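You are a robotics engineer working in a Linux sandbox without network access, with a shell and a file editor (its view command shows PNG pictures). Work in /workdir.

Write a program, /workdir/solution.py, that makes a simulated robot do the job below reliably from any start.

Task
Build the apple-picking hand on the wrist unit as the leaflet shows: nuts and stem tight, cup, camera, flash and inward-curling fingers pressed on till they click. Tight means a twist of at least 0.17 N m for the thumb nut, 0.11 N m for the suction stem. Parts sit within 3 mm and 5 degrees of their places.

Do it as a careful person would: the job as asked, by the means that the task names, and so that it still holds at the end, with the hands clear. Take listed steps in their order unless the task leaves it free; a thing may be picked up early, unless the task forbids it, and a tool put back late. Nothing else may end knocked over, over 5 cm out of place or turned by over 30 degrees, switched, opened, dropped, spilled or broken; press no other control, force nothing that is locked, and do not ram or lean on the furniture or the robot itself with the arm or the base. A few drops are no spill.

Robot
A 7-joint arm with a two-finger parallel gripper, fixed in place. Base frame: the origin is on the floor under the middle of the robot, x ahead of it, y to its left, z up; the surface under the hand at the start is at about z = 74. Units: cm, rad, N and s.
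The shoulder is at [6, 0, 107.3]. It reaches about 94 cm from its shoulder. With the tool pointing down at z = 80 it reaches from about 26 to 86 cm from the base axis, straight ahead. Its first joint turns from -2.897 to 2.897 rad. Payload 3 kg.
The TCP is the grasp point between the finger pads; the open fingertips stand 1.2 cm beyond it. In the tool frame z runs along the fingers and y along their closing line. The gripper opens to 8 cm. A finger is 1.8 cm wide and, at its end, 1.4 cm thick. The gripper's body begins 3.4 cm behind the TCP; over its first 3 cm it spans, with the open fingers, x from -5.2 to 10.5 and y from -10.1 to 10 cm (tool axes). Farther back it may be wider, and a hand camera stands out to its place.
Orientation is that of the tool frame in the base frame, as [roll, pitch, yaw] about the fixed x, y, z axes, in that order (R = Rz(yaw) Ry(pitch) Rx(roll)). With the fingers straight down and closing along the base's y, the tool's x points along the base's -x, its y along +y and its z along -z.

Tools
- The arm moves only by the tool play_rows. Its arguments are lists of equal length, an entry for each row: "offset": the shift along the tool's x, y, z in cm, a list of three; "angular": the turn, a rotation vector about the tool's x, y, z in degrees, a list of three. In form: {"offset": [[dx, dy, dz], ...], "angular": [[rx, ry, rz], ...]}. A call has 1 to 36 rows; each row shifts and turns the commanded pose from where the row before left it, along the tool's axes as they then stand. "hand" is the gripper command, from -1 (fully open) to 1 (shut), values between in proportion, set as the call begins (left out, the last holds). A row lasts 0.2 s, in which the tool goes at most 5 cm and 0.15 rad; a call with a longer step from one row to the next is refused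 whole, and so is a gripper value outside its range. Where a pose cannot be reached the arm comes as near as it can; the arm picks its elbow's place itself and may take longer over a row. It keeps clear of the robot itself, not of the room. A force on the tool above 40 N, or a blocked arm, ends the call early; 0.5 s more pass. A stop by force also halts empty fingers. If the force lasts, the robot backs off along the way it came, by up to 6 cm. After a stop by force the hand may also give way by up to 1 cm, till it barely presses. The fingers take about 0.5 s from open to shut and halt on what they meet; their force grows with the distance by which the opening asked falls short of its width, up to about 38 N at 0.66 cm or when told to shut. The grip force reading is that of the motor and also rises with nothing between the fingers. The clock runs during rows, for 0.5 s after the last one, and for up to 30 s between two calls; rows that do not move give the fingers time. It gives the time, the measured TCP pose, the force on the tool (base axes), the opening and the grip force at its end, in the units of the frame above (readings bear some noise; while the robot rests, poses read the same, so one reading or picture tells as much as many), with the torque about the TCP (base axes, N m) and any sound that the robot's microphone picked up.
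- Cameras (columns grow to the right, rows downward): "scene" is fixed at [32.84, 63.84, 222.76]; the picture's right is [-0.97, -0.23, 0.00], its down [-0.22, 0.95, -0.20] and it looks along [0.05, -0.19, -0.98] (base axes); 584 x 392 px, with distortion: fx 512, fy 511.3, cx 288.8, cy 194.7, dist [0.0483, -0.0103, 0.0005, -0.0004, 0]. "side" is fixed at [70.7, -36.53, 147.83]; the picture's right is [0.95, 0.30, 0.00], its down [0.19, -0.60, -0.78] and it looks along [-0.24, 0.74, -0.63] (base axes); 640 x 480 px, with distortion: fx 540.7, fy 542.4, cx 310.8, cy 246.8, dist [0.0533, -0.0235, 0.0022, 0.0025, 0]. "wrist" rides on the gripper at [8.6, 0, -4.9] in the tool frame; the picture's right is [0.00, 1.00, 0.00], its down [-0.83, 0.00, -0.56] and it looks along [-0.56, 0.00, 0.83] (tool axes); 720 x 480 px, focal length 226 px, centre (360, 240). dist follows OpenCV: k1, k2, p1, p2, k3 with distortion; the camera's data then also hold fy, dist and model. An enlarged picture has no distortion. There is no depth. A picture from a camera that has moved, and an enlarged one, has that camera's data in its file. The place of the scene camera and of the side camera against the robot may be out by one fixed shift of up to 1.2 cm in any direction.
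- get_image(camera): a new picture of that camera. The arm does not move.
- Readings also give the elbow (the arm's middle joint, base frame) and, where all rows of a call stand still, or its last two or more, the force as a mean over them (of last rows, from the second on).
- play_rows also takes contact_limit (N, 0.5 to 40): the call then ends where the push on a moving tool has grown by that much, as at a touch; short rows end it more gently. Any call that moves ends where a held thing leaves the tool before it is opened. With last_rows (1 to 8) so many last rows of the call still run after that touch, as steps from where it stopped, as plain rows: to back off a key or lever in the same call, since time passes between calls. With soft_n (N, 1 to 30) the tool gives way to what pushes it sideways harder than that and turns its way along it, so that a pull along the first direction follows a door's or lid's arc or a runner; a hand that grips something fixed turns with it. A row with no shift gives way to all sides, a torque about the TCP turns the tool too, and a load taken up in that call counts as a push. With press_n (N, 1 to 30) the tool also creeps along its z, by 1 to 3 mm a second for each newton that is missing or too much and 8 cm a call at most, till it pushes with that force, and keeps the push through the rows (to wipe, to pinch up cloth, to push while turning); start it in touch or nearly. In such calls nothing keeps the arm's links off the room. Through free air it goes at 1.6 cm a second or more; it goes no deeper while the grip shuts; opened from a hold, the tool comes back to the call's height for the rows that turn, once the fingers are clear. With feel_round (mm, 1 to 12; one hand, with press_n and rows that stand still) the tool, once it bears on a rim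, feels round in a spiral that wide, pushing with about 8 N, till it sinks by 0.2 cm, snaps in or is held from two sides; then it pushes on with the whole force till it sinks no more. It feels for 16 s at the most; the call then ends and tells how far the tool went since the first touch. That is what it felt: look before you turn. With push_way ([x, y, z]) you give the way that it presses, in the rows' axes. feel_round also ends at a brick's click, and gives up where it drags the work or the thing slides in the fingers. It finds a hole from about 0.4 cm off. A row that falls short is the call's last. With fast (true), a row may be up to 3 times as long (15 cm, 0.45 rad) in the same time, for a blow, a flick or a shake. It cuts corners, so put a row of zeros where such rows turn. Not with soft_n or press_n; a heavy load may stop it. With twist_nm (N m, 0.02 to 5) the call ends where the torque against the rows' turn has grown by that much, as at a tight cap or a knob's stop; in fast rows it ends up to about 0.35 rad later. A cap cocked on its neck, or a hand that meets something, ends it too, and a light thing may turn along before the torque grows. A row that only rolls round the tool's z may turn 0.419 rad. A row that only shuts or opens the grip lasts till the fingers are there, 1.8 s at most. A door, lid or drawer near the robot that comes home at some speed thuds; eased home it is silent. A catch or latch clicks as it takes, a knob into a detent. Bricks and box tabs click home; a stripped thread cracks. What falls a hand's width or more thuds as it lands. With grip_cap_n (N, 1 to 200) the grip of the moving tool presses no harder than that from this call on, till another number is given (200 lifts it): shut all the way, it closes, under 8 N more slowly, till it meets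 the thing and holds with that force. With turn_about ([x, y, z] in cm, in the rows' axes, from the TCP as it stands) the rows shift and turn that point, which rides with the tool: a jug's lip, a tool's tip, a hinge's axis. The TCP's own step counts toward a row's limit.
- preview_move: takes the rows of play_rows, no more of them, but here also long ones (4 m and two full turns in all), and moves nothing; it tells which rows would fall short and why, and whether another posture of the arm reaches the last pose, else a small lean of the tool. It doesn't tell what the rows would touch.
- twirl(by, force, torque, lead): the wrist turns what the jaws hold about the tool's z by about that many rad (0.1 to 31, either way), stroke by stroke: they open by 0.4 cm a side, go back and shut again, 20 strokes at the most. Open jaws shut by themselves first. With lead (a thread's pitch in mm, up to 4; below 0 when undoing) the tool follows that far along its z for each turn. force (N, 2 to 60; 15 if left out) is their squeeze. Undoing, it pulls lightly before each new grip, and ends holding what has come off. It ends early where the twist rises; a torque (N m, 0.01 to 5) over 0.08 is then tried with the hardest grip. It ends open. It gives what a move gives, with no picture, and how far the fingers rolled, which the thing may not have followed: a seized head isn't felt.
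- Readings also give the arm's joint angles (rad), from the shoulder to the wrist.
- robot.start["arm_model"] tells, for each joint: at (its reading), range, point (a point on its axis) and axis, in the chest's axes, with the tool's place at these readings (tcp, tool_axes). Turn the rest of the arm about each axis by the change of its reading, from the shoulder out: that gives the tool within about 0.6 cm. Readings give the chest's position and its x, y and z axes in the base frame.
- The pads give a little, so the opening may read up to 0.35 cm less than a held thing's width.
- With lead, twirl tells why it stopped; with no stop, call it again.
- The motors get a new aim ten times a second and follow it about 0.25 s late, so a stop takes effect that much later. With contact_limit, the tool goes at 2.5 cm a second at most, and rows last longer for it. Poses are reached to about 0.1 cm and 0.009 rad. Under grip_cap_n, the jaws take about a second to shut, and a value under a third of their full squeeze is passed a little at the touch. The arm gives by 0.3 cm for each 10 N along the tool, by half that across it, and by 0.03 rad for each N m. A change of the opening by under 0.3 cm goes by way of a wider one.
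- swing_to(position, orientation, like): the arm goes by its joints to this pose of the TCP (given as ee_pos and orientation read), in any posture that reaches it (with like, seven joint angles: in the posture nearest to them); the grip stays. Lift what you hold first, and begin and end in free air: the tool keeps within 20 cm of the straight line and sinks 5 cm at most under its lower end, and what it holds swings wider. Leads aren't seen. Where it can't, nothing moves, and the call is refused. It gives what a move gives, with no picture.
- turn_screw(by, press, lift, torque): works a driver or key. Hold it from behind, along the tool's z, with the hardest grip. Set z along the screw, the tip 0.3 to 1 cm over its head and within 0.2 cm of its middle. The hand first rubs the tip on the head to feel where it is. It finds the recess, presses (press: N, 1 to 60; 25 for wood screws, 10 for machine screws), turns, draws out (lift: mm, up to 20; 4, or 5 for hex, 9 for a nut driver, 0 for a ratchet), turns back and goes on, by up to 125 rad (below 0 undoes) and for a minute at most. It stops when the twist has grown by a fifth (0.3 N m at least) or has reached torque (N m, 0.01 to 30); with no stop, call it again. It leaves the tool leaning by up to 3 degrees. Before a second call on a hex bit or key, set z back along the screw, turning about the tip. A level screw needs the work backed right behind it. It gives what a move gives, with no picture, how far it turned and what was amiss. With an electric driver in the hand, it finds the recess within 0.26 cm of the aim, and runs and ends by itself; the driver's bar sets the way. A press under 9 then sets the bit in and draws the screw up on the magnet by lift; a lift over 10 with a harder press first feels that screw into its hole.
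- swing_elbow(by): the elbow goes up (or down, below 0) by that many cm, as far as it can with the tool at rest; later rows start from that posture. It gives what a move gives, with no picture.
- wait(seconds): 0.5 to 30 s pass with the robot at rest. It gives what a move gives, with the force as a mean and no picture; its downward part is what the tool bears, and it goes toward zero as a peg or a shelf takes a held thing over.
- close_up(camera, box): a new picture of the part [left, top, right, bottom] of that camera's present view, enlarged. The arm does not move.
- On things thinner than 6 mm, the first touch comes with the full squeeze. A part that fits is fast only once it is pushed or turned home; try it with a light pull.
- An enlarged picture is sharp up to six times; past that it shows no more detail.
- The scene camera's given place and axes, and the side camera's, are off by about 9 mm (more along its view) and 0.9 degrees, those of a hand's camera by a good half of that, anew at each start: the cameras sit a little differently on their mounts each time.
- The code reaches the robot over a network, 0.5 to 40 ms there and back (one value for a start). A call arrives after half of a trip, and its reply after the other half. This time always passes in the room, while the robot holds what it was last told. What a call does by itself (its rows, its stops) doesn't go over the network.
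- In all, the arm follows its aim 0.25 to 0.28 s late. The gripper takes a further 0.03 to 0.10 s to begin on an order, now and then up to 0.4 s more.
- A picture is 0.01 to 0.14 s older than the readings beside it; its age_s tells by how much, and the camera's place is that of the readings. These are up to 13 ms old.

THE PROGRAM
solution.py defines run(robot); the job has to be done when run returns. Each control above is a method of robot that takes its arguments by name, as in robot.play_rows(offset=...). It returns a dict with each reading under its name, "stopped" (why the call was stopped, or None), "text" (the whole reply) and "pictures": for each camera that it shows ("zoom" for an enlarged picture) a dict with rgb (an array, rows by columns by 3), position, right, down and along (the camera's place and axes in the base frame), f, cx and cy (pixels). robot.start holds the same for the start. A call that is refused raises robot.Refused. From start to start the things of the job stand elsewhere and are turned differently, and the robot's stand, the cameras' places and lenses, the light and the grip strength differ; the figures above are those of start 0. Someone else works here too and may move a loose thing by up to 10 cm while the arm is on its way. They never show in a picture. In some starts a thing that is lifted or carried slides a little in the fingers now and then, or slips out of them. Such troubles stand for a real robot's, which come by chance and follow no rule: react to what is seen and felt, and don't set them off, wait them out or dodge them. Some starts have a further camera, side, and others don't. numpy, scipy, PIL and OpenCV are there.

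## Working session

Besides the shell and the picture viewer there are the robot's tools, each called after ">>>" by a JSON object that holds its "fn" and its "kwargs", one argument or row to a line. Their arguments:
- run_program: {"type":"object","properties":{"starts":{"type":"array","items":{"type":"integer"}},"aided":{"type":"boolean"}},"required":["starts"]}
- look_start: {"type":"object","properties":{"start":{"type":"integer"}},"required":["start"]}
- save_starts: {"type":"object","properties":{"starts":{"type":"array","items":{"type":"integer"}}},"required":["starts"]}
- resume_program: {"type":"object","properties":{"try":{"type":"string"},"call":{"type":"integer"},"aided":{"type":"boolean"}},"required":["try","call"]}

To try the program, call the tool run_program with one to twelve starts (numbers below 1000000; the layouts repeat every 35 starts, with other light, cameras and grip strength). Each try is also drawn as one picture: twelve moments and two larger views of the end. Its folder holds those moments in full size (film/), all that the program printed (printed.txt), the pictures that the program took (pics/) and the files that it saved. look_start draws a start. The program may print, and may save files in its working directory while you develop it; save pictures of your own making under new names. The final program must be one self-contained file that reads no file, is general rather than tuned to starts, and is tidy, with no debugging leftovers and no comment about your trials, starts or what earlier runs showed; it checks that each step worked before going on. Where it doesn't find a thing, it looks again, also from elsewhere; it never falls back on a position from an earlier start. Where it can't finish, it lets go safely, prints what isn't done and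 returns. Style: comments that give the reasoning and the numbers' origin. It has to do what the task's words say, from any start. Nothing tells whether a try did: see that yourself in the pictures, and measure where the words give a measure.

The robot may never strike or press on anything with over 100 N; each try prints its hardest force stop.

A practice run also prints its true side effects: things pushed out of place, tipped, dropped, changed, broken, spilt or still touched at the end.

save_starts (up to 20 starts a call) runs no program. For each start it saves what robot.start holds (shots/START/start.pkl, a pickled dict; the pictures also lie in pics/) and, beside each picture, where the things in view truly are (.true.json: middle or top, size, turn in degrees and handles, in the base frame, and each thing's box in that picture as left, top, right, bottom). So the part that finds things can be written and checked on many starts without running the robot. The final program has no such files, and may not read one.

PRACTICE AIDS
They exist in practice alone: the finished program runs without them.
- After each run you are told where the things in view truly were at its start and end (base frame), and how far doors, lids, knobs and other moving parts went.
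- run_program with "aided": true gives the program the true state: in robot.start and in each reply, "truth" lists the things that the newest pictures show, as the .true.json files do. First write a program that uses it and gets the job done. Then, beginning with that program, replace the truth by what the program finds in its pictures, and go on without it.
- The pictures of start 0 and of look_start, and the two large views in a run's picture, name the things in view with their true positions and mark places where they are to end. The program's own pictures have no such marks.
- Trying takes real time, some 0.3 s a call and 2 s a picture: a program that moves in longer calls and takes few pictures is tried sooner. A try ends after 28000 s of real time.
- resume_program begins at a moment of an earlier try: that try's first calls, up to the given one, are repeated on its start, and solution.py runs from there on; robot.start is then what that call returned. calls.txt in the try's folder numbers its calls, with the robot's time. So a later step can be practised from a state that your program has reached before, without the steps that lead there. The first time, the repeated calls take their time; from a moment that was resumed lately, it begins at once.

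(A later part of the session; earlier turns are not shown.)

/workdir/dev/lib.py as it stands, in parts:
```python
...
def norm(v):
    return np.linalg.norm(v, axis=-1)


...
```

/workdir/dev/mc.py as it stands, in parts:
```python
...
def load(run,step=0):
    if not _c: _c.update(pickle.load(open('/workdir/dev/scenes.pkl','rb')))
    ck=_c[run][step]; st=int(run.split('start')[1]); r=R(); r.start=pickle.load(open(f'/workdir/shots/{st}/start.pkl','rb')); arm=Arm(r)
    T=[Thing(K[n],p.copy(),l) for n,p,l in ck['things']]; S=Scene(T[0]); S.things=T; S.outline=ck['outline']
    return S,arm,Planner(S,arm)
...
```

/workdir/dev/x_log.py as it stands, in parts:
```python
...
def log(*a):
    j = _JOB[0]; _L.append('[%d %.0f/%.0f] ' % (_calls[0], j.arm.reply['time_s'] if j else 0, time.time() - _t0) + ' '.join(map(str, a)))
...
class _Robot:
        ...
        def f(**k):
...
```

```bash
cd /workdir && cat dev/src/d_arm.py dev/src/e_scene.py
```

```text
# ---------------------------------------------------------------- the arm

# Link lengths from the arm's model: shoulder to elbow, elbow to wrist, the wrist's offset from
# the tool's axis, and from there to the TCP.  The forearm's own axis is bent down by KINK.
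UPPER_ARM, FOREARM, WRIST_OFFSET, TOOL_LENGTH, KINK = 32.66, 39.28, 8.8, 20.7, 12.1 * DEG
ROW_SHIFT, ROW_TURN, ROW_ROLL, ROWS = 4.5, 0.14, 0.41, 36       # just within a call's limits
GIVE = np.array([0.015, 0.015, 0.03])                           # cm for each N, in the tool's axes


class Trouble(Exception):
    """A step went wrong in a way that a new look and a new try may mend."""


@dataclass
class Posture:
    """How the arm stands, elbow up, for a place and a direction of the tool."""
    hub: np.ndarray         # where the wrist's offset meets the tool's axis
    wrist: np.ndarray
    elbow: np.ndarray
    zero: np.ndarray        # the tool's axes with the last joint at zero
    slack: float            # how much farther the arm could stretch
    bend: float             # the sixth joint; the wrist is singular where it is zero


class Arm:
    """The robot's controls, in terms of poses.  It keeps track of the commanded pose, the aim."""

    def __init__(self, robot):
        self.robot = robot
        start, model = robot.start, robot.start['arm_model']
        self.shoulder = np.array(start['chest position']) + np.array(model['point'][0]) @ start['chest axes']
        self.roll_range = np.array(model['range'][6])
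        self.lens = Lens()
        self.heard = []
        self._read(start)
        self.aim = self.at

    def _read(self, reply):
        self.reply, self.stopped = reply, reply['stopped']
        self.at = pose(reply['ee_pos'], Rotation.from_euler('xyz', reply['orientation']).as_matrix())
        self.width = reply['grip_width']
        self.force = np.array(reply.get('mean force', reply['contact_force']))
        self.last_joint = reply['joint angles'][6]
        if reply.get('heard'):
            self.heard.append(str(reply['heard']))

    # -- kinematics

    def posture(self, position, way):
        hub = position - TOOL_LENGTH * way
        back = unit((self.shoulder - hub) * (1, 1, 0))
        side = first = unit(back - (back @ way) * way)
        for _ in range(4):                      # the wrist's offset lies in the forearm's plane
            wrist = hub + WRIST_OFFSET * side
            span, out = norm(wrist - self.shoulder), unit(wrist - self.shoulder)
            up = unit(Z - out[2] * out)
            along = (UPPER_ARM ** 2 - FOREARM ** 2 + span ** 2) / (2 * span)
            elbow = self.shoulder + along * out + np.sqrt(max(UPPER_ARM ** 2 - along ** 2, 0)) * up
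            forearm = rot(KINK * np.cross(up, out)) @ unit(wrist - elbow)
            athwart = (forearm @ way) * way - forearm
            side = unit(athwart + 0.1 * side)
        bend = np.arctan2(norm(athwart), forearm @ way) * (1 if athwart @ first > 0 else -1)
        return Posture(hub, wrist, elbow, np.c_[side, np.cross(way, side), way], UPPER_ARM + FOREARM - span, bend)

    def roll_of(self, T, posture=None):
        """The last joint's angle for a pose, counted about the middle of its range."""
        x = T[:3, 0] @ (posture or self.posture(T[:3, 3], T[:3, 2])).zero
        middle = self.roll_range.mean()
        return (np.arctan2(x[1], x[0]) - middle + np.pi) % TURN - np.pi + middle

    def rolled(self, position, way, roll):
        return pose(position, self.posture(position, way).zero @ rot(roll * Z))

    def strain(self, T):
        """How near a pose is to the arm's limits: about 0 when far, inf when beyond."""
        posture = self.posture(T[:3, 3], T[:3, 2])
        room = np.abs(self.roll_of(T, posture) - self.roll_range.mean()) - np.ptp(self.roll_range) / 2
        if not (0.6 < posture.slack < 45 and posture.bend > 0.1 and room < -0.15):
            return np.inf
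        return (0.5 * max(0, 4 - posture.slack) + 5 * max(0, 0.5 - posture.bend)
                + 3 * max(0, room + 0.5) + 0.1 * (room + np.pi))

    def eased(self, T):
        """That pose, drawn in and rolled just so far that the arm takes it with ease."""
        position, way = T[:3, 3].copy(), T[:3, 2]
        while self.posture(position, way).slack < 3 and norm((position - self.shoulder)[:2]) > 40:
            position += unit((self.shoulder - position) * (1, 1, 0))
        roll = self.roll_of(pose(position, T[:3, :3]))
        return self.rolled(position, way, np.clip(roll, *(self.roll_range + (0.35, -0.35))))

    def line(self, goal, step=ROW_SHIFT):
        """Poses, a row apart, straight to a goal that is turned by little."""
        start = self.aim
        shift, turn = goal[:3, 3] - start[:3, 3], rotvec(start[:3, :3].T @ goal[:3, :3])
        n = int(max(1, np.ceil(norm(shift) / step), np.ceil(norm(turn) / ROW_TURN)))
        return [pose(start[:3, 3] + shift * k / n, start[:3, :3] @ rot(turn * k / n)) for k in range(1, n + 1)]

    def swing(self, goal):
        """Poses from the aim to a goal, both included, that roll the way the last joint allows.

        Near that joint's limits the elbow gives way, so only its reading tells on which side it is.
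        """
        start = self.aim
        rolls = [self.roll_of(start), self.roll_of(goal)]
        rolls[0] += TURN * round((self.last_joint - rolls[0]) / TURN)
        n = int(max(2, norm(goal[:3, 3] - start[:3, 3]) / 2, abs(rolls[1] - rolls[0]) / 0.1,
                    norm(goal[:3, 2] - start[:3, 2]) / 0.1))
        mixes = [(1 - t) * start + t * goal for t in np.linspace(0, 1, n + 1)]
        return [self.rolled(T[:3, 3], unit(T[:3, 2]), roll) for T, roll in zip(mixes, np.linspace(*rolls, n + 1))]

    def paced(self, path):
        """Rows along a path of poses, each as long as a row may be."""
        path = [self.aim] + list(path)
        lengths = [max(d / ROW_SHIFT, a / ROW_TURN) for d, a in map(apart, path, path[1:])]
        marks = np.r_[0, np.cumsum(lengths)]
        rows = []
        for mark in np.linspace(0, marks[-1], int(marks[-1]) + 2)[1:]:
            k = min(np.searchsorted(marks, mark, 'right'), len(lengths)) - 1
            t, (a, b) = (mark - marks[k]) / max(lengths[k], 1e-9), path[k:k + 2]
            rows.append(pose((1 - t) * a[:3, 3] + t * b[:3, 3], a[:3, :3] @ rot(t * rotvec(a[:3, :3].T @ b[:3, :3]))))
        return rows

    # -- moving

    def _rows(self, poses):
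        steps = [inv(a) @ b for a, b in zip([self.aim] + poses, poses)]
        return dict(offset=[s[:3, 3].round(4).tolist() for s in steps],
                    angular=[(rotvec(s[:3, :3]) / DEG).round(4).tolist() for s in steps])

    def _call(self, control, **arguments):
        try:
            return control(**arguments)
        except self.robot.Refused as refusal:
            raise Trouble(f'the robot refused: {refusal}') from refusal

    def downward(self):
        """That direction in the tool's axes."""
        return (-Z @ self.at[:3, :3]).tolist()

    def _relaxed(self):
        """Where the tool would be if nothing pushed it."""
        R = self.at[:3, :3]
        return self.at[:3, 3] - R @ (GIVE * (self.force @ R))

    def play(self, poses, opening=None, **options):
        """Runs a row to each pose; tells whether all of them ran."""
        if opening is not None:
            options['hand'] = float(np.clip(1 - opening / 4, -1, 1))
        for k in range(0, len(poses), ROWS):
            some = poses[k:k + ROWS]
            far = apart(self.aim, some[-1])[0] > 10
            self._read(self._call(self.robot.play_rows, **self._rows(some), **options))
            # The robot doesn't tell its aim.  It stays within 0.1 cm and 0.01 rad of the readings,
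            # so it is taken from them where they differ more, and drawn toward them on long ways.
            position, R = some[-1][:3, 3], some[-1][:3, :3]
            turn = rotvec(R.T @ self.at[:3, :3])
            miss = norm(position - self._relaxed())
            if not (self.stopped or 'press_n' in options) and (miss > 1.5 or norm(turn) > 0.15):
                self.stopped = 'the arm falls short'
            if self.stopped or 'press_n' in options or miss > 0.25:
                position = self._relaxed()
            self.aim = pose(position, R @ rot(turn * (1 if norm(turn) > 0.035 else 0.3 * far)))
            if self.stopped:
                return False
        return True

    def roll(self, by, lead=0.0, wait=0, **options):
        """Turns the tool about its z, following a thread of that pitch, after some rows for the jaws."""
        n = int(abs(by) / ROW_ROLL) + 1
        return self.play([self.aim] * wait + [self.aim @ pose(lead * by * k / n / TURN * Z, yaw=by * k / n)
                                              for k in range(1, n + 1)], **options)

    def twist(self, readings):
        """The mean torque about the vertical that the resting tool feels; one reading errs by 0.025 N m."""
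        return np.mean([self._call(self.robot.wait, seconds=0.5)['wrist_torque'][2] for _ in range(readings)])

    def rest(self, rows=2, **options):
        return self.play([self.aim] * rows, **options)

    def move(self, goal, step=ROW_SHIFT, **options):
        return self.play(self.line(goal, step), **options)

    def home_in(self, goal, point=(0, 0, 0), **options):
        """Goes the last bit to a goal in three moves, and takes out the mean error that their ends show.

        The joints stick and slip by about 0.05 cm anew with each move, so one reading tells
        little.  The error is judged at a point that rides with the tool.
        """
        meant, shift, turn = self.aim, np.zeros(3), np.zeros(3)
        for k in (1, 2, 3):
            shift += (apply(meant, point) - apply(self.at, point)) / k
            turn += rotvec(meant[:3, :3] @ self.at[:3, :3].T) / (k + 1)
            meant = pose(meant[:3, 3] + (goal - meant)[:3, 3] / (4 - k), goal[:3, :3])
            anchor = apply(meant, point)
            if not self.move(pose(anchor + shift, rot(turn)) @ pose(-anchor) @ meant, **options):
                return False
        if norm(apply(goal, point) - apply(self.at, point)) > 0.4:
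            self.stopped = 'the arm falls short'
        return not self.stopped

    # -- looking

    def view(self, picture, aim):
        """The readings of the tool and of its camera differ by a shift that stays the same."""
        self.lens.offsets.append((self.at @ CAMERA_ON_TOOL)[:3, 3] - picture['position'])
        return View(picture, self.lens, self.width, aim)

    def look(self, points, border=0.0):
        """A picture of the part of the camera's view that holds those points, or comes nearest to them."""
        given = self.robot.start['pictures']['wrist']
        size = np.array(given['rgb'].shape[1::-1])
        q = apply(inv(self.at @ CAMERA_ON_TOOL @ self.lens.mount), points)
        depth = np.maximum(q[:, 2:], 1.0)
        uv = (given['cx'], given['cy']) + given['f'] * q[:, :2] / depth
        spare = 4 + border * given['f'] / depth.mean()
        low, high = np.clip(uv.min(0) - spare, 0, size), np.clip(uv.max(0) + spare, 0, size)
        share = np.clip(((high - low) / size).max(), 1 / 6, 1)          # sharp up to six times
        span = np.ceil(share * 120).astype(int) * size // 120
        corner = np.clip(np.round((low + high - span) / 2), 0, size - span).astype(int)
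        reply = self._call(self.robot.close_up, camera='wrist', box=[*corner.tolist(), *(corner + span).tolist()])
        return self.view(reply['pictures']['zoom'], np.mean(points, axis=0))


def pointing_down(position, bearing, pitch=0.0):
    """A tool pose with its camera toward that bearing; pitch swings the tips toward the camera's side."""
    return pose(position, rot(bearing * Z) @ rot(np.pi * X) @ rot(pitch * Y))


# ---------------------------------------------------------------- the scene

# A thing in plain view has a likeness of 0.6 to 0.85; a wrong model on it stays under 0.55.
SURE, LIKELY, GONE = 0.58, 0.47, 0.36


def best_matches(kind, turns, spots, views, slack, how_many, apart_by=6):
    """The best few matches that lie some slacks apart from each other, as things."""
    scores, poses = matches(kind, turns, spots, views, slack)
    chosen, top = [], scores.max(initial=0)
    while len(chosen) < how_many and len(spots) and scores.max() > max(0.2, top / 2):
        k = np.argmax(scores)
        chosen.append(Thing(kind, poses[k]))
        scores[norm(spots - spots[k]) < apart_by * slack] = 0
    return chosen


def find_unit(view, near, height):
    """The unit is a dark disc over a red plate; its edges tell it from the leaflet's pictures."""
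    view.forget()
    spots = grid(np.r_[near[:2], height], 90, 1.0)
    for colour, ring, share in ((DARK, lathe((4, DISC_TOP), n=12), 0.25), (RED, lathe((8, PLATE[2])), 0.04)):
        v, u, shown = view.sample(spots, ring)
        spots = spots[((view.classes[v, u] == colour) & shown).mean(1) > share]
    found = best_matches(UNIT, yaws(36), spots, [view], 0.5, 2)
    found += [Thing(UNIT, thing.pose @ pose(yaw=np.pi)) for thing in found]     # it is nearly two-sided
    for thing in found:
        fit(thing, [view], reaches=(1, 0.5, 0.3))
    scores = [likeness(thing, [view])[0] for thing in found]
    return found[np.argmax(scores)] if found and max(scores) > 0.33 else None


class Scene:
    """What is known to stand on the table."""

    def __init__(self, wrist_unit):
        self.unit = wrist_unit
        self.things = [wrist_unit]
        self.outline = None

    @property
    def table(self):
        return self.unit.place[2]

    def at(self, x, y, z=0.0):
        """A point given in the unit's frame."""
        return apply(self.unit.pose, (x, y, z))

    def of_kind(self, kind):
        return [thing for thing in self.things if thing.kind is kind]

    def besides(self, *some):
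        return [thing for thing in self.things if thing not in some]

    def missing(self):
        return [kind for kind in (PEG_BOARD,) + PARTS if len(self.of_kind(kind)) < kind.count]

    def grounded(self, spots):
        """The spots at the height of what they lie on: the table, the unit's plate or the peg board."""
        spots = np.c_[spots[:, :2], np.full(len(spots), self.table)]
        for thing, size in [(self.unit, PLATE)] + [(board, BOARD) for board in self.of_kind(PEG_BOARD)]:
            spots[(np.abs(apply(inv(thing.pose), spots)[:, :2]) < size[:2]).all(1), 2] = self.table + size[2]
        return spots

    def inland(self, points):
        """How far inside the table's edge the points are."""
        return -(points[:, :2] @ self.outline[:, :2].T + self.outline[:, 2]).max(1)

    def _prepare(self, views):
        for view in views:
            view.forget()
            for thing in self.things:
                view.learn(thing.kind.shape, thing.pose)

    def calibrate(self, views):
        """Finds the unit's true place and the camera's true mount; tells whether most views then agree.

        Each view alone puts the unit somewhere else, by up to twice the mount's error.  The shift
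        of the mount that explains this is the start for a fit of all edges in all views.
        """
        whole, lens, rows = self.unit, views[0].lens, []
        for view in views:
            view.forget()
            turn = pose(R=whole.pose[:3, :3])
            for seeming in best_matches(UNIT, [turn], grid(whole.place, 4, 0.3), [view], 0.3, 1):
                fit(seeming, [view], reaches=(0.5, 0.3))
                ray = seeming.middle - view.eye
                rate = (np.outer(ray / ray[2], Z) - np.eye(3)) @ view.pose[:3, :3]
                trust = likeness(seeming, [view])[0] ** 2
                rows += [trust * np.c_[np.eye(2), rate[:2], (seeming.place - whole.place)[:2]]]
        rows = np.concatenate(rows + [0.02 * np.eye(5, 6)])
        x = np.linalg.lstsq(rows[:, :5], rows[:, 5], rcond=None)[0]
        whole.pose, lens.mount = shifted(whole.pose, np.r_[x[:2], 0]), lens.mount @ pose(x[2:])
        for view in views:
            view.refresh()
        fit(whole, views, (), RAISED, (0.8, 0.6, 0.5, 0.3, 0.2, 0.12, 0.08, 0.08), calibrate=True)
        return np.median([likeness(whole, [view])[0] for view in views]) > LIKELY

    def trace_table(self, views):
        """The table is the grey round the unit; a cell that any view shows as grass is not on it."""
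        self._prepare(views)
        span = np.arange(-75, 76)[:, None]
        rows, columns = self.unit.place + span * X, span * Y
        cells = rows[:, None] + columns
        grey, grass = np.zeros((2, 151, 151), int)
        for view in views:
            v, u, shown = view.sample(rows, columns)
            grey += shown & (view.classes[v, u] == PALE)
            grass += shown & (view.classes[v, u] == GRASS)
        on = ((grey > 0) & (grass == 0)) | (norm(cells - self.unit.place) < 14)
        labels = cv2.connectedComponents(cv2.morphologyEx(on.astype(np.uint8), cv2.MORPH_OPEN, np.ones((5, 5))))[1]
        self.outline = ConvexHull(cells[labels == labels[75, 75]][:, :2]).equations

    def find_leaflet(self, views):
        """It faces the robot.  It is sought close behind the unit first, then all over the table.

        Its printed grid looks like a leaflet farther off, but only from one side.
        """
        self._prepare(views)
        found = []
        for radius, swing in ((18, 24), (55, 45)):
            turns = [pose(R=self.unit.pose[:3, :3]) @ pose(yaw=a * DEG) for a in range(-swing, swing + 1, 3)]
            for thing in best_matches(LEAFLET, turns, grid(self.at(0, 20), radius, 1.0), views, 0.8, 4, apart_by=3):
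                fit(thing, views, self.things, reaches=(2, 1, 0.5, 0.3))
                found.append((self._belief(thing, views, 0.5), thing))
            found.sort(key=lambda entry: -entry[0])
            if found and found[0][0] > GONE:
                break
        self.things += [thing for _, thing in found[:1]]

    def _belief(self, thing, views, caution):
        """A thing's likeness, the less the fewer sights there are of it."""
        score, sights = likeness(thing, views, self.things)
        return score * sights / (sights + caution)

    def _promising(self, spots, views, colour):
        """The spots round which most views show that colour, and edges that no known thing explains."""
        ring = np.r_[lathe((0.5, 1.0), n=4), lathe((1.1, 1.2), n=10)]
        raised = spots[:, 2:] > self.table + 0.5        # there a known thing is always the background
        votes, voters = np.zeros((2, len(spots)))
        for view in views:
            v, u, shown = view.sample(spots, ring)
            known = cv2.dilate(np.isfinite(view.depth).astype(np.uint8), np.ones((3, 3)))[v // CELL, u // CELL]
            telling = shown & (raised | (known == 0))
            edges = ((view.ridges(0.25).max(0)[v, u] > 150) & telling).sum(1) >= 3
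            coloured = ((view.classes[v, u] == colour) & shown).sum(1) >= (2 if colour == PALE else 5)
            votes += edges & coloured
            voters += telling.mean(1) > 0.5
        return spots[votes > 0.55 * np.maximum(voters, 1)]

    def _intrudes(self, thing):
        """Whether it reaches into the table or into a known thing, or is a second sighting of one."""
        skin = thing.skin
        gaps = [other.distance(skin) for other in self.things
                if norm(other.middle - thing.middle) < other.kind.shape.radius + thing.kind.shape.radius]
        return skin[:, 2].min() < self.table - 0.4 or any(gap.min() < -0.25 or np.median(gap) < 0.15 for gap in gaps)

    def _candidates(self, kind, spots, views):
        """Poses of that kind on these spots, standing or fallen, each with its likeness."""
        found, wanted = [], kind.count - len(self.of_kind(kind))
        for down in (-Z,) + kind.lies:
            if down[2] > -1 and sum(score > SURE + 0.05 and thing.upright for score, thing in found) >= wanted:
                break
            rest, standing = kind.rest(down), down[2] == -1
            rest = shifted(rest, -apply(rest, Z if standing else kind.shape.centre) * (1, 1, 0))
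            arm = norm(apply(rest, kind.shape.corners)[:, :2]).max()
            slack = 0.25 if arm < 4.5 else 0.5  # large things are sought in coarser steps
            if kind.fold == 0 and abs(down[2]) == 1:
                turns, ways = [rest], SLIDE
            else:
                span = TURN / kind.fold if standing else TURN
                turns, ways = [T @ rest for T in yaws(int(span * max(arm, 3) / (3 * slack)), span)], LEVEL
            some = spots[thinned(spots, 1.4 * slack)]
            for thing in best_matches(kind, turns, some, views, slack, wanted + 2):
                thing.loose = kind in PARTS
                seeing = [view for view in views if view.frames(thing.middle)]
                fit(thing, seeing, self.things, ways, (2.5 * slack, 1.5 * slack, 0.25))
                guesses = [(thing, 0 if standing else 0.03)]
                if not standing and len(seeing) > 1:    # it may lean on something; one view can't tell
                    guesses.append((Thing(kind, thing.pose, thing.loose), 0.08))
                    fit(guesses[1][0], seeing, self.things, FREE, (0.9, 0.6, 0.3, 0.2))
                for guess, doubt in guesses:            # an odd pose must fit clearly better to be believed
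                    found.append((self._belief(guess, seeing, 0.1) - doubt, guess))
        return found

    def discover(self, views, middle, radius, least=SURE):
        """Seeks the missing things in that disc; returns those that it has added to the scene."""
        spots = self.grounded(grid(middle, radius, 0.35))
        spots = spots[self.inland(spots) > 1]
        self._prepare(views)
        added = []
        # The board may carry others, and grey things show best once the coloured ones are explained.
        for kinds in ((PEG_BOARD,), PARTS[:-2], (COVER,), (FINGER,)):
            kinds = [kind for kind in kinds if kind in self.missing()]
            spots = self.grounded(spots)
            promising = {colour: self._promising(spots, views, colour) for colour in {k.colour for k in kinds}}
            found = [c for kind in kinds for c in self._candidates(kind, promising[kind.colour], views)]
            for score, thing in sorted(found, key=lambda c: -c[0]):
                if score > least and thing.kind in self.missing() and not self._intrudes(thing):
                    self.things.append(thing)
                    added.append(thing)
                    for view in views:
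                        view.learn(thing.kind.shape, thing.pose)
        return added

    def rummage(self, kind, views, middle, radius):
        """Seeks a thing that has come to rest on others, at any height and in any attitude; tells if it is found."""
        shape = kind.shape
        slack = 0.35 if shape.radius < 4 else 0.7
        self._prepare(views)
        spots = np.concatenate([grid(np.r_[middle[:2], self.table + z], radius, 1.6 * slack)
                                for z in np.arange(0.8, 15, 1.6 * slack)])
        spots = self._promising(spots - Z, views, kind.colour) + Z
        room = np.min([thing.distance(spots) for thing in self.things], axis=0, initial=np.inf)
        spots = spots[(room > 0.2) & (room < shape.radius)]
        span, girth = TURN / max(kind.fold, 1), norm((shape.corners - shape.middle)[:, :2]).max()
        spins = yaws(int(span * girth / (2.5 * slack)) + 2 if kind.fold else 1, span)
        turns = [shifted(T, -apply(T, shape.middle)) for T in attitudes(2.5 * slack / shape.radius, spins)]
        found = best_matches(kind, turns, spots, views, slack, 10, apart_by=2)
        for thing in found:
            thing.loose = True
            fit(thing, views, self.things, FREE, (1.2, 0.9, 0.6, 0.4, 0.25, 0.15))
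        scores = [0 if self._intrudes(thing) else self._belief(thing, views, 0.2) for thing in found]
        if max(scores, default=0) < LIKELY:
            return False
        self.things.append(found[np.argmax(scores)])
        return True
```

```bash
cd /workdir && ls runs | tr '\n' ' '; echo; ls shots | tr '\n' ' '; echo; python3 - <<'E'
import pickle,glob,json
for s in range(20):
    try:
        d=pickle.load(open(f'shots/{s}/start.pkl','rb'))
    except Exception as e: print(s,e); continue
    t=glob.glob(f'shots/{s}/pics/*scene.true.json')
    u=''
    if t:
        j=json.load(open(t[0])); j=j['things'] if isinstance(j,dict) else j
        u=[(x['centre'],x['yaw']) for x in j if 'unit' in x['name']]
    print(s,d['ee_pos'],list(d['pictures']),u)
E
cat dev/build.py; cat dev/odd.sh; cat dev/show.sh
```

```text
001_start0 003_start0 004_start0 005_start0 006_start0 007_start0 008_start0 009_start0 009_start2 009_start3 009_start6 010_start0 011_start0 012_start0 013_start1 013_start6 014_start11 014_start19 014_start2 014_start4 015_start10 015_start13 015_start15 015_start16 015_start17 015_start3 016_start12 016_start4 016_start5 016_start7 016_start8 016_start9 017_start10 017_start13 017_start15 017_start16 017_start17 017_start3 018_start13 018_start15 018_start16 018_start17 018_start2 018_start4 
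0 1 10 11 12 13 14 15 16 17 18 19 2 3 4 5 6 7 8 9 
0 [34.18, 34.43, 110.3] ['scene', 'wrist', 'side'] []
1 [33.58, 17.7, 112.06] ['scene', 'wrist', 'side'] []
2 [35.59, 19.56, 112.54] ['scene', 'wrist', 'side'] []
3 [8.97, 40.47, 108.5] ['scene', 'wrist', 'side'] []
4 [39.64, -5.43, 105.33] ['scene', 'wrist', 'side'] []
5 [22.58, 38.49, 104.22] ['scene', 'wrist', 'side'] []
6 [41.14, 29.67, 105.33] ['scene', 'wrist', 'side'] []
7 [5.63, 45.24, 103.67] ['scene', 'wrist', 'side'] []
8 [40.97, 19.34, 110.32] ['scene', 'wrist', 'side'] []
9 [11.38, 41.66, 109.38] ['scene', 'wrist', 'side'] []
10 [29.18, -45.69, 112.74] ['scene', 'wrist', 'side'] []
11 [43.05, 22.34, 106.97] ['scene', 'wrist', 'side'] []
12 [2.95, 52.26, 113.33] ['scene', 'wrist', 'side'] []
13 [12.64, -44.33, 109.27] ['scene', 'wrist', 'side'] []
14 [30.96, 46.64, 111.11] ['scene', 'wrist', 'side'] []
15 [39.19, 28.59, 111.76] ['scene', 'wrist', 'side'] []
16 [10.92, 42.47, 105.65] ['scene', 'wrist', 'side'] []
17 [34.8, 43.85, 108.49] ['scene', 'wrist', 'side'] []
18 [34.89, 36.1, 112.1] ['scene', 'wrist', 'side'] []
19 [44.0, 20.06, 109.67] ['scene', 'wrist', 'side'] []
"""build.py [extra files...]: concatenates dev/src into dev/lib.py; with --solution also into solution.py"""
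import glob, sys
text=''.join(open(f).read() for f in sorted(glob.glob('/workdir/dev/src/*.py')))
open('/workdir/dev/lib.py','w').write(text)
if '--solution' in sys.argv:
    extra=''.join(open(f).read() for f in sys.argv[1:] if f.endswith('.py'))
    open('/workdir/solution.py','w').write((text+extra).rstrip('\n')+'\n')
#!/bin/bash
# odd.sh RUN: only the lines of a run's log that show something out of the ordinary
W=400 /workdir/dev/show.sh $1 | grep -v -E 'YAWS|hold .* foot \[0. 0. 0.\]|measure .* h=-?0\.[01]|measure thumb nut h=0\.[56]|measure suction stem h=0\.[345]|\] (transfer|secure|abandon|finish|seek True|tighten True)|discover least 0.[45]. \(' | python3 -c "
import sys,re
for l in sys.stdin:
    l=l.rstrip().replace('stopped while ','').split('; the commanded')[0]
    m=re.search(r'take vs plan \[(.*?)\] \[(.*?)\] bias .*\] (.*) \(',l)
    if m and max(abs(float(x)) for x in m[1].split())<0.2 and max(abs(float(x)) for x in m[2].split())<2.5 and float(m[3].split()[-1].split('/')[0])>0.6: continue
    if re.search(r'next_plan == (?!PARK).* t0.0 grasp .* lean (0/0|15/15) ',l): continue
    if 'discover' in l and int(l[1:].split()[0])<32: l=l.split('least')[0]+' lowest '+' '.join(sorted(re.findall(r't[\d.]+ (0\.\d\d)',l))[:3])
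    print(re.sub(r'/\d+\]',']',l,count=1)[:${W:-190}])
"
#!/bin/bash
# show.sh RUN [from to]: summary lines of a run's log, or all lines between two calls
L=$(ls -d /workdir/runs/$1*/ | tail -1)log.txt
if [ -z "$2" ]; then grep -v '     \. ' $L | grep -v -E '\] (carry|transfer|secure|lower True|press True|turn_down True|park None)  ?\(|forget_moved \[\]|refit .* True' | sed 's/  */ /g' | cut -c1-${W:-210}
else awk -v a=$2 -v b=$3 '{n=substr($1,2)+0; if(n>=a&&n<=b) print}' $L | sed 's/  */ /g' | cut -c1-${W:-210}; fi
```

```bash
cd /workdir && export OMP_NUM_THREADS=1 OPENBLAS_NUM_THREADS=1 && cp -r dev/src bak/src_0800 && python3 - <<'E'
src=open('dev/x_drop2.py').read()
open('dev/x_mix.py','w').write('''

_DROP_SRC = %r
def run(robot, f=run):
    p = np.array(robot.start['ee_pos']); near = lambda *qs: min(norm(p - q) for q in qs) < 0.5
    if near([35.59, 19.56, 112.54], [12.64, -44.33, 109.27]): exec(_DROP_SRC, globals())
    skip = 1 if near([30.96, 46.64, 111.11]) else 4 if near([44.0, 20.06, 109.67]) else 0
    if skip:
        seen = [0]; keep = find_unit
        def fu(*a):
            r = keep(*a); seen[0] += 1; log('OVERVIEW', seen[0], r and r.place)
            return r if seen[0] > skip else None
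        globals()['find_unit'] = fu
    f(robot)
''' % src)
E
python3 dev/build.py --solution dev/x_log.py dev/x_mix.py && python3 -c "import solution"
```

```text
(no output)
```

>>> {"fn": "run_program", "kwargs": {
  "starts": [2,13,14,18,19],
  "aided": true
}}

```text
start 2: the program ran to its end; ended at 523 s after 332 calls; force stops 0; side effects: none; picture: runs/019_start2/film.png
truly, at the start (base frame, cm): drive gear middle [46.5, 19.7, 74.8], turned 116.0 degrees; knuckle block middle [34.1, 47.5, 75.9], turned -14.0 degrees; knuckle block middle [38.6, 54.5, 75.9], turned -93.0 degrees; knuckle block middle [41.8, 75.8, 75.9], turned -90.0 degrees; three-armed cover middle [26.3, 71.9, 75.1], turned -131.0 degrees; thumb nut middle [66.6, 4.3, 75.2], turned 41.0 degrees; thumb nut middle [73.2, 37.6, 75.2], turned -124.0 degrees; thumb nut middle [82.9, 30.7, 75.2], turned 108.0 degrees; suction stem middle [59.1, 50.0, 75.6], turned -81.0 degrees; suction cup middle [17.1, 53.7, 75.4], turned -13.0 degrees; fruit camera middle [67.1, 43.3, 75.6], turned -96.0 degrees; flash head middle [60.7, 29.5, 75.6], turned 35.0 degrees; curved finger middle [61.3, 45.7, 75.0], turned 116.0 degrees; curved finger middle [71.5, 10.8, 79.4], turned 63.0 degrees; curved finger middle [46.0, 30.6, 79.4], turned -36.0 degrees
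truly, at the end (base frame, cm): drive gear middle [48.1, 41.0, 80.6], turned 117.0 degrees; knuckle block middle [44.4, 41.9, 81.7], turned 165.0 degrees; knuckle block middle [50.7, 43.7, 81.7], turned 45.0 degrees; knuckle block middle [49.0, 37.4, 81.7], turned -75.0 degrees; three-armed cover middle [26.3, 71.9, 75.1], turned -131.0 degrees; thumb nut middle [66.6, 4.3, 75.2], turned 41.0 degrees; thumb nut middle [73.2, 37.6, 75.2], turned -124.0 degrees; thumb nut middle [82.9, 30.7, 75.2], turned 108.0 degrees; suction stem middle [59.1, 50.0, 75.6], turned -81.0 degrees; suction cup middle [17.1, 53.7, 75.4], turned -13.0 degrees; fruit camera middle [67.1, 43.3, 75.6], turned -96.0 degrees; flash head middle [60.7, 29.5, 75.6], turned 35.0 degrees; curved finger middle [43.7, 42.2, 87.6], turned 165.0 degrees; curved finger middle [49.2, 36.6, 87.6], turned -75.0 degrees; curved finger middle [51.3, 44.3, 87.6], turned 45.0 degrees
knuckle block: a knuckle block had to be found again
curved finger: dropped on purpose
curved finger: dropped on purpose
curved finger: dropped on purpose
The hand is built.
robot 523 s, real 755 s, cpu 153 s, 332 calls, 92 pictures

start 13: the program ran to its end; ended at 772 s after 368 calls; force stops 0; side effects: none; picture: runs/019_start13/film.png
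truly, at the start (base frame, cm): drive gear middle [80.1, -20.1, 74.8], turned 150.0 degrees; knuckle block middle [48.9, -57.4, 75.9], turned 63.0 degrees; knuckle block middle [63.4, -17.9, 75.9], turned 35.0 degrees; knuckle block middle [61.6, -0.7, 75.9], turned 33.0 degrees; three-armed cover middle [74.4, -32.8, 75.1], turned 40.0 degrees; thumb nut middle [37.9, -22.1, 75.2], turned -45.0 degrees; thumb nut middle [45.0, -61.0, 75.2], turned -161.0 degrees; thumb nut middle [36.4, -32.8, 75.2], turned -147.0 degrees; suction stem middle [55.3, -27.2, 75.6], turned 128.0 degrees; suction cup middle [59.3, -45.4, 75.4], turned 74.0 degrees; fruit camera middle [53.1, -53.2, 75.6], turned 30.0 degrees; flash head middle [31.6, -42.8, 75.6], turned -137.0 degrees; curved finger middle [34.9, -39.7, 79.4], turned 48.0 degrees; curved finger middle [34.0, -80.2, 79.4], turned -109.0 degrees; curved finger middle [27.3, -53.3, 79.4], turned -2.0 degrees
truly, at the end (base frame, cm): drive gear middle [44.5, -44.6, 80.6], turned 76.0 degrees; knuckle block middle [47.2, -47.2, 81.7], turned -45.0 degrees; knuckle block middle [45.5, -40.9, 81.7], turned 75.0 degrees; knuckle block middle [40.8, -45.5, 81.7], turned -165.0 degrees; three-armed cover middle [74.4, -32.8, 75.1], turned 40.0 degrees; thumb nut middle [37.9, -22.1, 75.2], turned -45.0 degrees; thumb nut middle [45.0, -61.0, 75.2], turned -161.0 degrees; thumb nut middle [36.4, -32.8, 75.2], turned -147.0 degrees; suction stem middle [55.3, -27.2, 75.6], turned 128.0 degrees; suction cup middle [59.3, -45.4, 75.4], turned 74.0 degrees; fruit camera middle [53.1, -53.2, 75.6], turned 30.0 degrees; flash head middle [31.6, -42.8, 75.6], turned -137.0 degrees; curved finger middle [41.5, -47.3, 81.2],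 turned -83.0 degrees; curved finger middle [45.7, -40.2, 87.6], turned 76.0 degrees; curved finger middle [47.8, -47.7, 87.6], turned -45.0 degrees
drive gear: dropped on purpose
knuckle block: dropped on purpose
curved finger: dropped on purpose
curved finger: dropped on purpose
No curved finger can be reached.
The hand is built.
robot 772 s, real 1667 s, cpu 920 s, 368 calls, 138 pictures

start 14: the program ran to its end; ended at 1178 s after 841 calls; force stops 0; side effects: none; picture: runs/019_start14/film.png
truly, at the start (base frame, cm): drive gear middle [53.3, 48.4, 74.8], turned 70.0 degrees; knuckle block middle [19.4, 64.7, 75.9], turned -74.0 degrees; knuckle block middle [8.0, 54.5, 75.9], turned 109.0 degrees; knuckle block middle [17.4, 47.2, 75.9], turned -68.0 degrees; three-armed cover middle [33.3, 55.0, 75.1], turned -106.0 degrees; thumb nut middle [44.3, 15.9, 75.2], turned 177.0 degrees; thumb nut middle [63.1, 3.9, 75.2], turned 137.0 degrees; thumb nut middle [31.8, 32.9, 75.2], turned -157.0 degrees; suction stem middle [34.6, 26.9, 75.6], turned -106.0 degrees; suction cup middle [25.4, 69.3, 75.4], turned 134.0 degrees; fruit camera middle [56.5, 21.1, 75.6], turned -101.0 degrees; flash head middle [50.4, 9.8, 75.6], turned 100.0 degrees; curved finger middle [62.3, 40.2, 79.4], turned 35.0 degrees; curved finger middle [61.9, 24.3, 79.4], turned 1.0 degrees; curved finger middle [61.1, 11.5, 79.4], turned 172.0 degrees
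truly, at the end (base frame, cm): drive gear middle [44.5, 37.4, 80.6], turned 60.0 degrees; knuckle block middle [40.8, 38.5, 81.7], turned 165.0 degrees; knuckle block middle [45.6, 33.8, 81.7], turned -75.0 degrees; knuckle block middle [47.3, 40.2, 81.7], turned 45.0 degrees; three-armed cover middle [44.2, 38.6, 82.5], turned -166.0 degrees; thumb nut middle [43.3, 42.1, 83.3], turned 147.0 degrees; thumb nut middle [41.2, 34.1, 83.3], turned 123.0 degrees; thumb nut middle [49.2, 36.2, 83.3], turned -135.0 degrees; suction stem middle [44.5, 37.5, 85.3], turned -105.0 degrees; suction cup middle [25.4, 69.3, 75.4], turned 134.0 degrees; fruit camera middle [56.5, 21.1, 75.6], turned -101.0 degrees; flash head middle [50.4, 9.8, 75.6], turned 100.0 degrees; curved finger middle [62.3, 40.2, 79.4], turned 35.0 degrees; curved finger middle [61.9, 24.3, 79.4], turned 1.0 degrees; curved finger middle [61.1, 11.5, 79.4], turned 172.0 degrees
suction cup: stopped while travelling: the arm falls short
suction cup: stopped while travelling: the arm falls short
suction cup: stopped while travelling: the arm falls short
suction cup: stopped while travelling: the arm falls short
suction cup: stopped while travelling: the arm falls short
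suction cup: stopped while travelling: the arm falls short
suction cup: stopped while travelling: the arm falls short
suction cup: stopped while travelling: the arm falls short
suction cup: stopped while travelling: the arm falls short
suction cup: stopped while travelling: the arm falls short
suction cup: stopped while travelling: the arm falls short
suction cup: stopped while travelling: the arm falls short
suction cup: stopped while travelling: the arm falls short
suction cup: stopped while travelling: the arm falls short
suction cup: stopped while travelling: the arm falls short
suction cup: stopped while travelling: the arm falls short
suction cup: stopped while travelling: the arm falls short
suction cup: stopped while travelling: the arm falls short
suction cup: stopped while travelling: the arm falls short
suction cup: stopped while travelling: the arm falls short
suction cup: stopped while travelling: the arm falls short
suction cup: stopped while travelling: the arm falls short
suction cup: stopped while travelling: the arm falls short
suction cup: stopped while travelling: the arm falls short
Not done: suction cup, fruit camera, flash head, curved finger, curved finger, curved finger
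robot 1178 s, real 1615 s, cpu 97 s, 841 calls, 70 pictures

start 18: the program ran to its end; ended at 1046 s after 702 calls; force stops 0; side effects: none; picture: runs/019_start18/film.png
truly, at the start (base frame, cm): drive gear middle [38.7, 16.5, 74.8], turned 174.0 degrees; knuckle block middle [32.8, 52.4, 75.9], turned 129.0 degrees; knuckle block middle [33.9, 34.8, 75.9], turned -30.0 degrees; knuckle block middle [21.4, 44.2, 75.9], turned -41.0 degrees; three-armed cover middle [43.8, 47.9, 75.1], turned 87.0 degrees; thumb nut middle [75.5, 29.4, 75.2], turned 60.0 degrees; thumb nut middle [68.7, 37.8, 75.2], turned 111.0 degrees; thumb nut middle [49.6, 20.6, 75.2], turned -1.0 degrees; suction stem middle [18.4, 65.2, 75.6], turned -99.0 degrees; suction cup middle [48.9, 58.5, 75.4], turned -58.0 degrees; fruit camera middle [64.9, 18.0, 75.6], turned 42.0 degrees; flash head middle [72.1, 8.8, 75.6], turned -26.0 degrees; curved finger middle [67.4, -4.6, 79.4], turned 169.0 degrees; curved finger middle [82.4, 21.7, 79.4], turned -112.0 degrees; curved finger middle [83.9, 5.7, 79.4], turned 31.0 degrees
truly, at the end (base frame, cm): drive gear middle [51.6, 30.4, 80.6], turned -81.0 degrees; knuckle block middle [48.0, 31.4, 81.7], turned 165.0 degrees; knuckle block middle [54.2, 33.1, 81.7], turned 45.0 degrees; knuckle block middle [52.6, 26.7, 81.7], turned -75.0 degrees; three-armed cover middle [50.7, 29.5, 82.5], turned -45.0 degrees; thumb nut middle [48.2, 27.0, 83.3], turned 18.0 degrees; thumb nut middle [50.4, 35.0, 83.3], turned 92.0 degrees; thumb nut middle [56.3, 29.2, 83.3], turned -27.0 degrees; suction stem middle [51.6, 30.4, 85.3], turned -139.0 degrees; suction cup middle [51.6, 30.4, 87.4], turned -43.0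 degrees; fruit camera middle [44.8, 37.3, 80.3], turned -44.0 degrees; flash head middle [58.5, 23.5, 80.2], turned 34.0 degrees; curved finger middle [47.3, 31.6, 87.6], turned 165.0 degrees; curved finger middle [54.8, 33.6, 87.6], turned 43.0 degrees; curved finger middle [52.8, 25.9, 87.6], turned -73.0 degrees
The hand is built.
robot 1046 s, real 1378 s, cpu 99 s, 702 calls, 98 pictures

start 19: the program ran to its end; ended at 2061 s after 1649 calls; force stops 0; side effects: none; picture: runs/019_start19/film.png
truly, at the start (base frame, cm): drive gear middle [65.1, 51.2, 74.8], turned 122.0 degrees; knuckle block middle [21.9, 64.9, 75.9], turned -68.0 degrees; knuckle block middle [41.1, 75.5, 75.9], turned -34.0 degrees; knuckle block middle [14.3, 56.5, 75.9], turned 129.0 degrees; three-armed cover middle [42.4, 58.8, 75.1], turned 48.0 degrees; thumb nut middle [29.8, 42.7, 75.2], turned -79.0 degrees; thumb nut middle [84.1, 12.7, 75.2], turned 46.0 degrees; thumb nut middle [63.2, 36.3, 75.2], turned -51.0 degrees; suction stem middle [42.5, 40.9, 75.6], turned -39.0 degrees; suction cup middle [22.3, 80.0, 75.4], turned 9.0 degrees; fruit camera middle [59.7, 15.5, 75.6], turned -117.0 degrees; flash head middle [65.6, 19.6, 75.6], turned 18.0 degrees; curved finger middle [64.2, 26.1, 75.2], turned 44.0 degrees; curved finger middle [44.9, 25.8, 79.4], turned -180.0 degrees; curved finger middle [67.3, 24.7, 79.4], turned -46.0 degrees
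truly, at the end (base frame, cm): drive gear middle [51.7, 44.6, 80.6], turned 137.0 degrees; knuckle block middle [48.1, 45.5, 81.7], turned 165.0 degrees; knuckle block middle [54.2, 47.1, 81.7], turned 45.0 degrees; knuckle block middle [52.6, 40.8, 81.7], turned -75.0 degrees; three-armed cover middle [52.9, 44.2, 82.5], turned 75.0 degrees; thumb nut middle [50.4, 49.2, 83.3], turned -130.0 degrees; thumb nut middle [48.2, 41.1, 83.3], turned 30.0 degrees; thumb nut middle [56.3, 43.3, 83.3], turned -113.0 degrees; suction stem middle [51.6, 44.5, 85.3], turned 50.0 degrees; suction cup middle [51.6, 44.5, 87.4], turned 24.0 degrees; fruit camera middle [44.8, 51.4, 80.3], turned 135.0 degrees; flash head middle [58.5, 37.7, 80.2], turned -162.0 degrees; curved finger middle [47.4, 45.7, 87.6], turned 166.0 degrees; curved finger middle [54.8, 47.7, 87.6], turned 45.0 degrees; curved finger middle [52.8, 40.0, 87.6], turned -75.0 degrees; peg board middle [75.5, 30.7, 75.1], turned -46.0 degrees
The hand is built.
robot 2061 s, real 2744 s, cpu 160 s, 1649 calls, 116 pictures
```

```bash
cd /workdir && W=230 dev/odd.sh 019_start14 | head -40; grep -n 'falls short' runs/019_start14/log.txt | head -3 | cut -c1-250
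```

```text
[0 0] OVERVIEW 1 [45.14 37.12 74. ]
[3 14] OVERVIEW 2 [44.97 37.71 74. ]
[30 51] discover  lowest 0.69 0.78 0.80
[30 51] survey unit [44.56 37.46 74.02] -44.99 mount [-0.07 -0.76 0.37] [ 0.82 6.08 -10.15] missing [] (65s)
[278 444] tighten 0.2325 (0s)
[465 689] tighten 0.1675 (0s)
[467 693] turn_down False (1s)
[561 789] tighten 0.245 (0s)
[735 1028] tighten 0.1975 (0s)
[813 1142] tighten 0.1525 (0s)
[817 1152] take TROUBLE travelling: the arm falls short
[818 1153] take TROUBLE travelling: the arm falls short
[819 1154] take TROUBLE travelling: the arm falls short
[820 1155] take TROUBLE travelling: the arm falls short
[821 1156] take TROUBLE travelling: the arm falls short
[822 1157] take TROUBLE travelling: the arm falls short
[823 1158] take TROUBLE travelling: the arm falls short
[824 1159] take TROUBLE travelling: the arm falls short
[825 1160] take TROUBLE travelling: the arm falls short
[826 1161] take TROUBLE travelling: the arm falls short
[827 1162] take TROUBLE travelling: the arm falls short
[828 1163] take TROUBLE travelling: the arm falls short
[829 1164] take TROUBLE travelling: the arm falls short
[830 1165] take TROUBLE travelling: the arm falls short
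[831 1166] take TROUBLE travelling: the arm falls short
[832 1167] take TROUBLE travelling: the arm falls short
[833 1168] take TROUBLE travelling: the arm falls short
[834 1169] take TROUBLE travelling: the arm falls short
[835 1170] take TROUBLE travelling: the arm falls short
[836 1171] take TROUBLE travelling: the arm falls short
[837 1172] take TROUBLE travelling: the arm falls short
[838 1173] take TROUBLE travelling: the arm falls short
[839 1174] take TROUBLE travelling: the arm falls short
[840 1175] take TROUBLE travelling: the arm falls short
860:[817 1152/1591] take TROUBLE stopped while travelling: the arm falls short
861:[817 1152/1591] transfer TROUBLE stopped while travelling: the arm falls short
864:[818 1153/1592] take TROUBLE stopped while travelling: the arm falls short
```

```bash
cd /workdir && W=200 dev/odd.sh 019_start19 | head -70
```

```text
[0 0] OVERVIEW 1 [52.5 45.4 74. ]
[3 12] OVERVIEW 2 [52.43 45.39 74. ]
[6 20] OVERVIEW 3 [52.51 45.16 74. ]
[9 27] OVERVIEW 4 [52.22 45.05 74. ]
[12 32] OVERVIEW 5 [52.29 45.6 74. ]
[38 60] discover least 0.58 board [26.67 7.08 0. ] y179.5 t0.0 0.68; mb nut [45.48 0.4 0. ] y45.0 t0.0 0.89; mb nut [13.99 2.41 0. ] y45.0 t0.0 0.85; mb nut [-14.17 -16.8 0. ] y45.0 t0.0 0.84; n stem 
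[38 60] survey unit [51.62 44.57 73.98] -44.99 mount [ 0.35 -0.52 0.87] [13.74 -4.33 -3.52] missing [] (112s)
[64 130] next_plan == PARK knuckle block from [-29.36 14.43 0. ] y11.0 t0.0 grasp [ 0. -0.23 1.87] lean 15/5 cost 2.3+3.3+1.3 open 5.2 laden 1 to [-49.17 -14.13 0.17] y90.0 t10.0 (3s)
[75 149] take vs plan [-0.25 -0.07 0.06] [1.17 0.01 4.35] bias [ 0.27 0. -0.14] [-0. 0.21 -0. ] 0.72/1.0 0.78/1.0 (1s)
[79 159] carry REPLAN PARK knuckle block from [-49.04 -14.11 2.15] y74.7 t10.2 grasp [-0.03 -0.49 1.86] lean -1/5 cost 0.0+0.0+1.3 open 0.0 laden 0 to [-49.18 -14.19 0.19] y75.1 t10.0 (1s)
[154 271] hold knuckle block foot [ 0.09 0. -0.08] turn [ 0. -3.29 -0. ] 0.76/1.0 0.79/1.0
[203 341] hold thumb nut foot [-0.13 -0. 0.03] turn [-0. -0.41 0. ] 0.52/1.0 0.78/1.0
[363 547] tighten 0.185 (0s)
[365 550] turn_down False (1s)
[603 784] tighten 0.18250000000000002 (1s)
[605 787] turn_down False (1s)
[846 1020] tighten 0.2075 (1s)
[955 1187] tighten 0.21749999999999997 (0s)
[972 1217] hold thumb nut foot [-0.14 0. -0. ] turn [ 0. -0.5 -0. ] 0.53/1.0 0.74/1.0
[1135 1423] tighten 0.18250000000000002 (0s)
[1137 1431] turn_down False (1s)
[1389 1674] tighten 0.1925 (1s)
[1402 1699] take vs plan [-0.38 -0.04 0.08] [0. 0. 0.] bias [ 0.5 -0. -0.24] [0. 0.25 0. ] 0.68/1.0 0.82/1.0 (1s)
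[1406 1704] hold suction stem foot [ 0.02 -0. 0. ] turn [-0. -0.2 -0. ] 0.63/1.0 0.84/1.0
[1406 1704] carry REPLAN suction stem from [ 0.06 0.07 12.39] y149.0 t0.4 grasp [-0.7 0.04 2.33] lean -1/15 cost 0.0+0.0+1.9 open 0.0 laden 0 to [ 0. 0. 10.05] y150.0 t0.0 (1s)
[1461 1784] tighten 0.1625 (0s)
[1474 1808] take vs plan [-0.23 -0.05 0.06] [-0.05 0.01 -0.08] bias [ 0.44 -0. -0.28] [ 0. -0.51 0. ] 0.52/1.0 0.52/1.0 0.68/1.0 (1s)
[1478 1814] hold suction cup foot [-0.06 0. 0.05] turn [-0. -0.14 0. ] 0.55/1.0 0.71/1.0
[1481 1816] hold suction cup foot [-0. -0. 0.] turn [-0. 0.01 -0. ] 0.46/1.0 0.71/1.0
[1481 1816] carry REPLAN suction cup from [-0.1 0.06 14.25] y134.8 t0.2 grasp [-0.3 0.05 2.42] lean -1/15 cost 0.0+0.0+1.5 open 0.0 laden 0 to [ 0. 0. 11.84] y135.0 t0.0 (1s)
[1536 1896] take vs plan [-0.35 0. -0.01] [0. 0. 0.] bias [ 0.38 -0. -0.13] [0. 1.39 0. ] 0.61/1.0 0.60/1.0 0.73/1.0 (1s)
[1540 1905] hold flash head foot [-0.03 0. -0.06] turn [-0. -1.31 0. ] 0.61/1.0 0.69/1.0
[1540 1905] carry REPLAN flash head from [9.79 0.19 7.37] y149.6 t1.4 grasp [-0.35 -0. 3.19] lean -1/0 cost 0.0+0.0+0.1 open 0.0 laden 0 to [9.7 0. 4.6] y150.0 t0.0 (0s)
[1579 1961] next_plan == PARK curved finger from [22.08 1.18 0.99] y88.8 t87.4 grasp [0.72 0. 9.7 ] lean 27/60 cost 0.2+4.1+3.9 open 3.4 laden 1 to [ 45.26 -12.74 0. ] y150.0 t0.0 (1s)
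[1589 1977] take vs plan [ 0.28 0.18 -0.3 ] [-0.69 -0.27 -0.71] bias [0. 0. 0.] [0. 0.01 0. ] 0.84/1.0 0.84/1.0 (1s)
[1593 1988] carry REPLAN PARK curved finger from [ 45.33 -12.82 1.94] y134.8 t0.3 grasp [ 0.64 -0.02 9.31] lean -1/60 cost 0.0+0.0+3.9 open 0.0 laden 0 to [ 45.26 -12.75 0. ] y135.0 t0.0 (0s)
```

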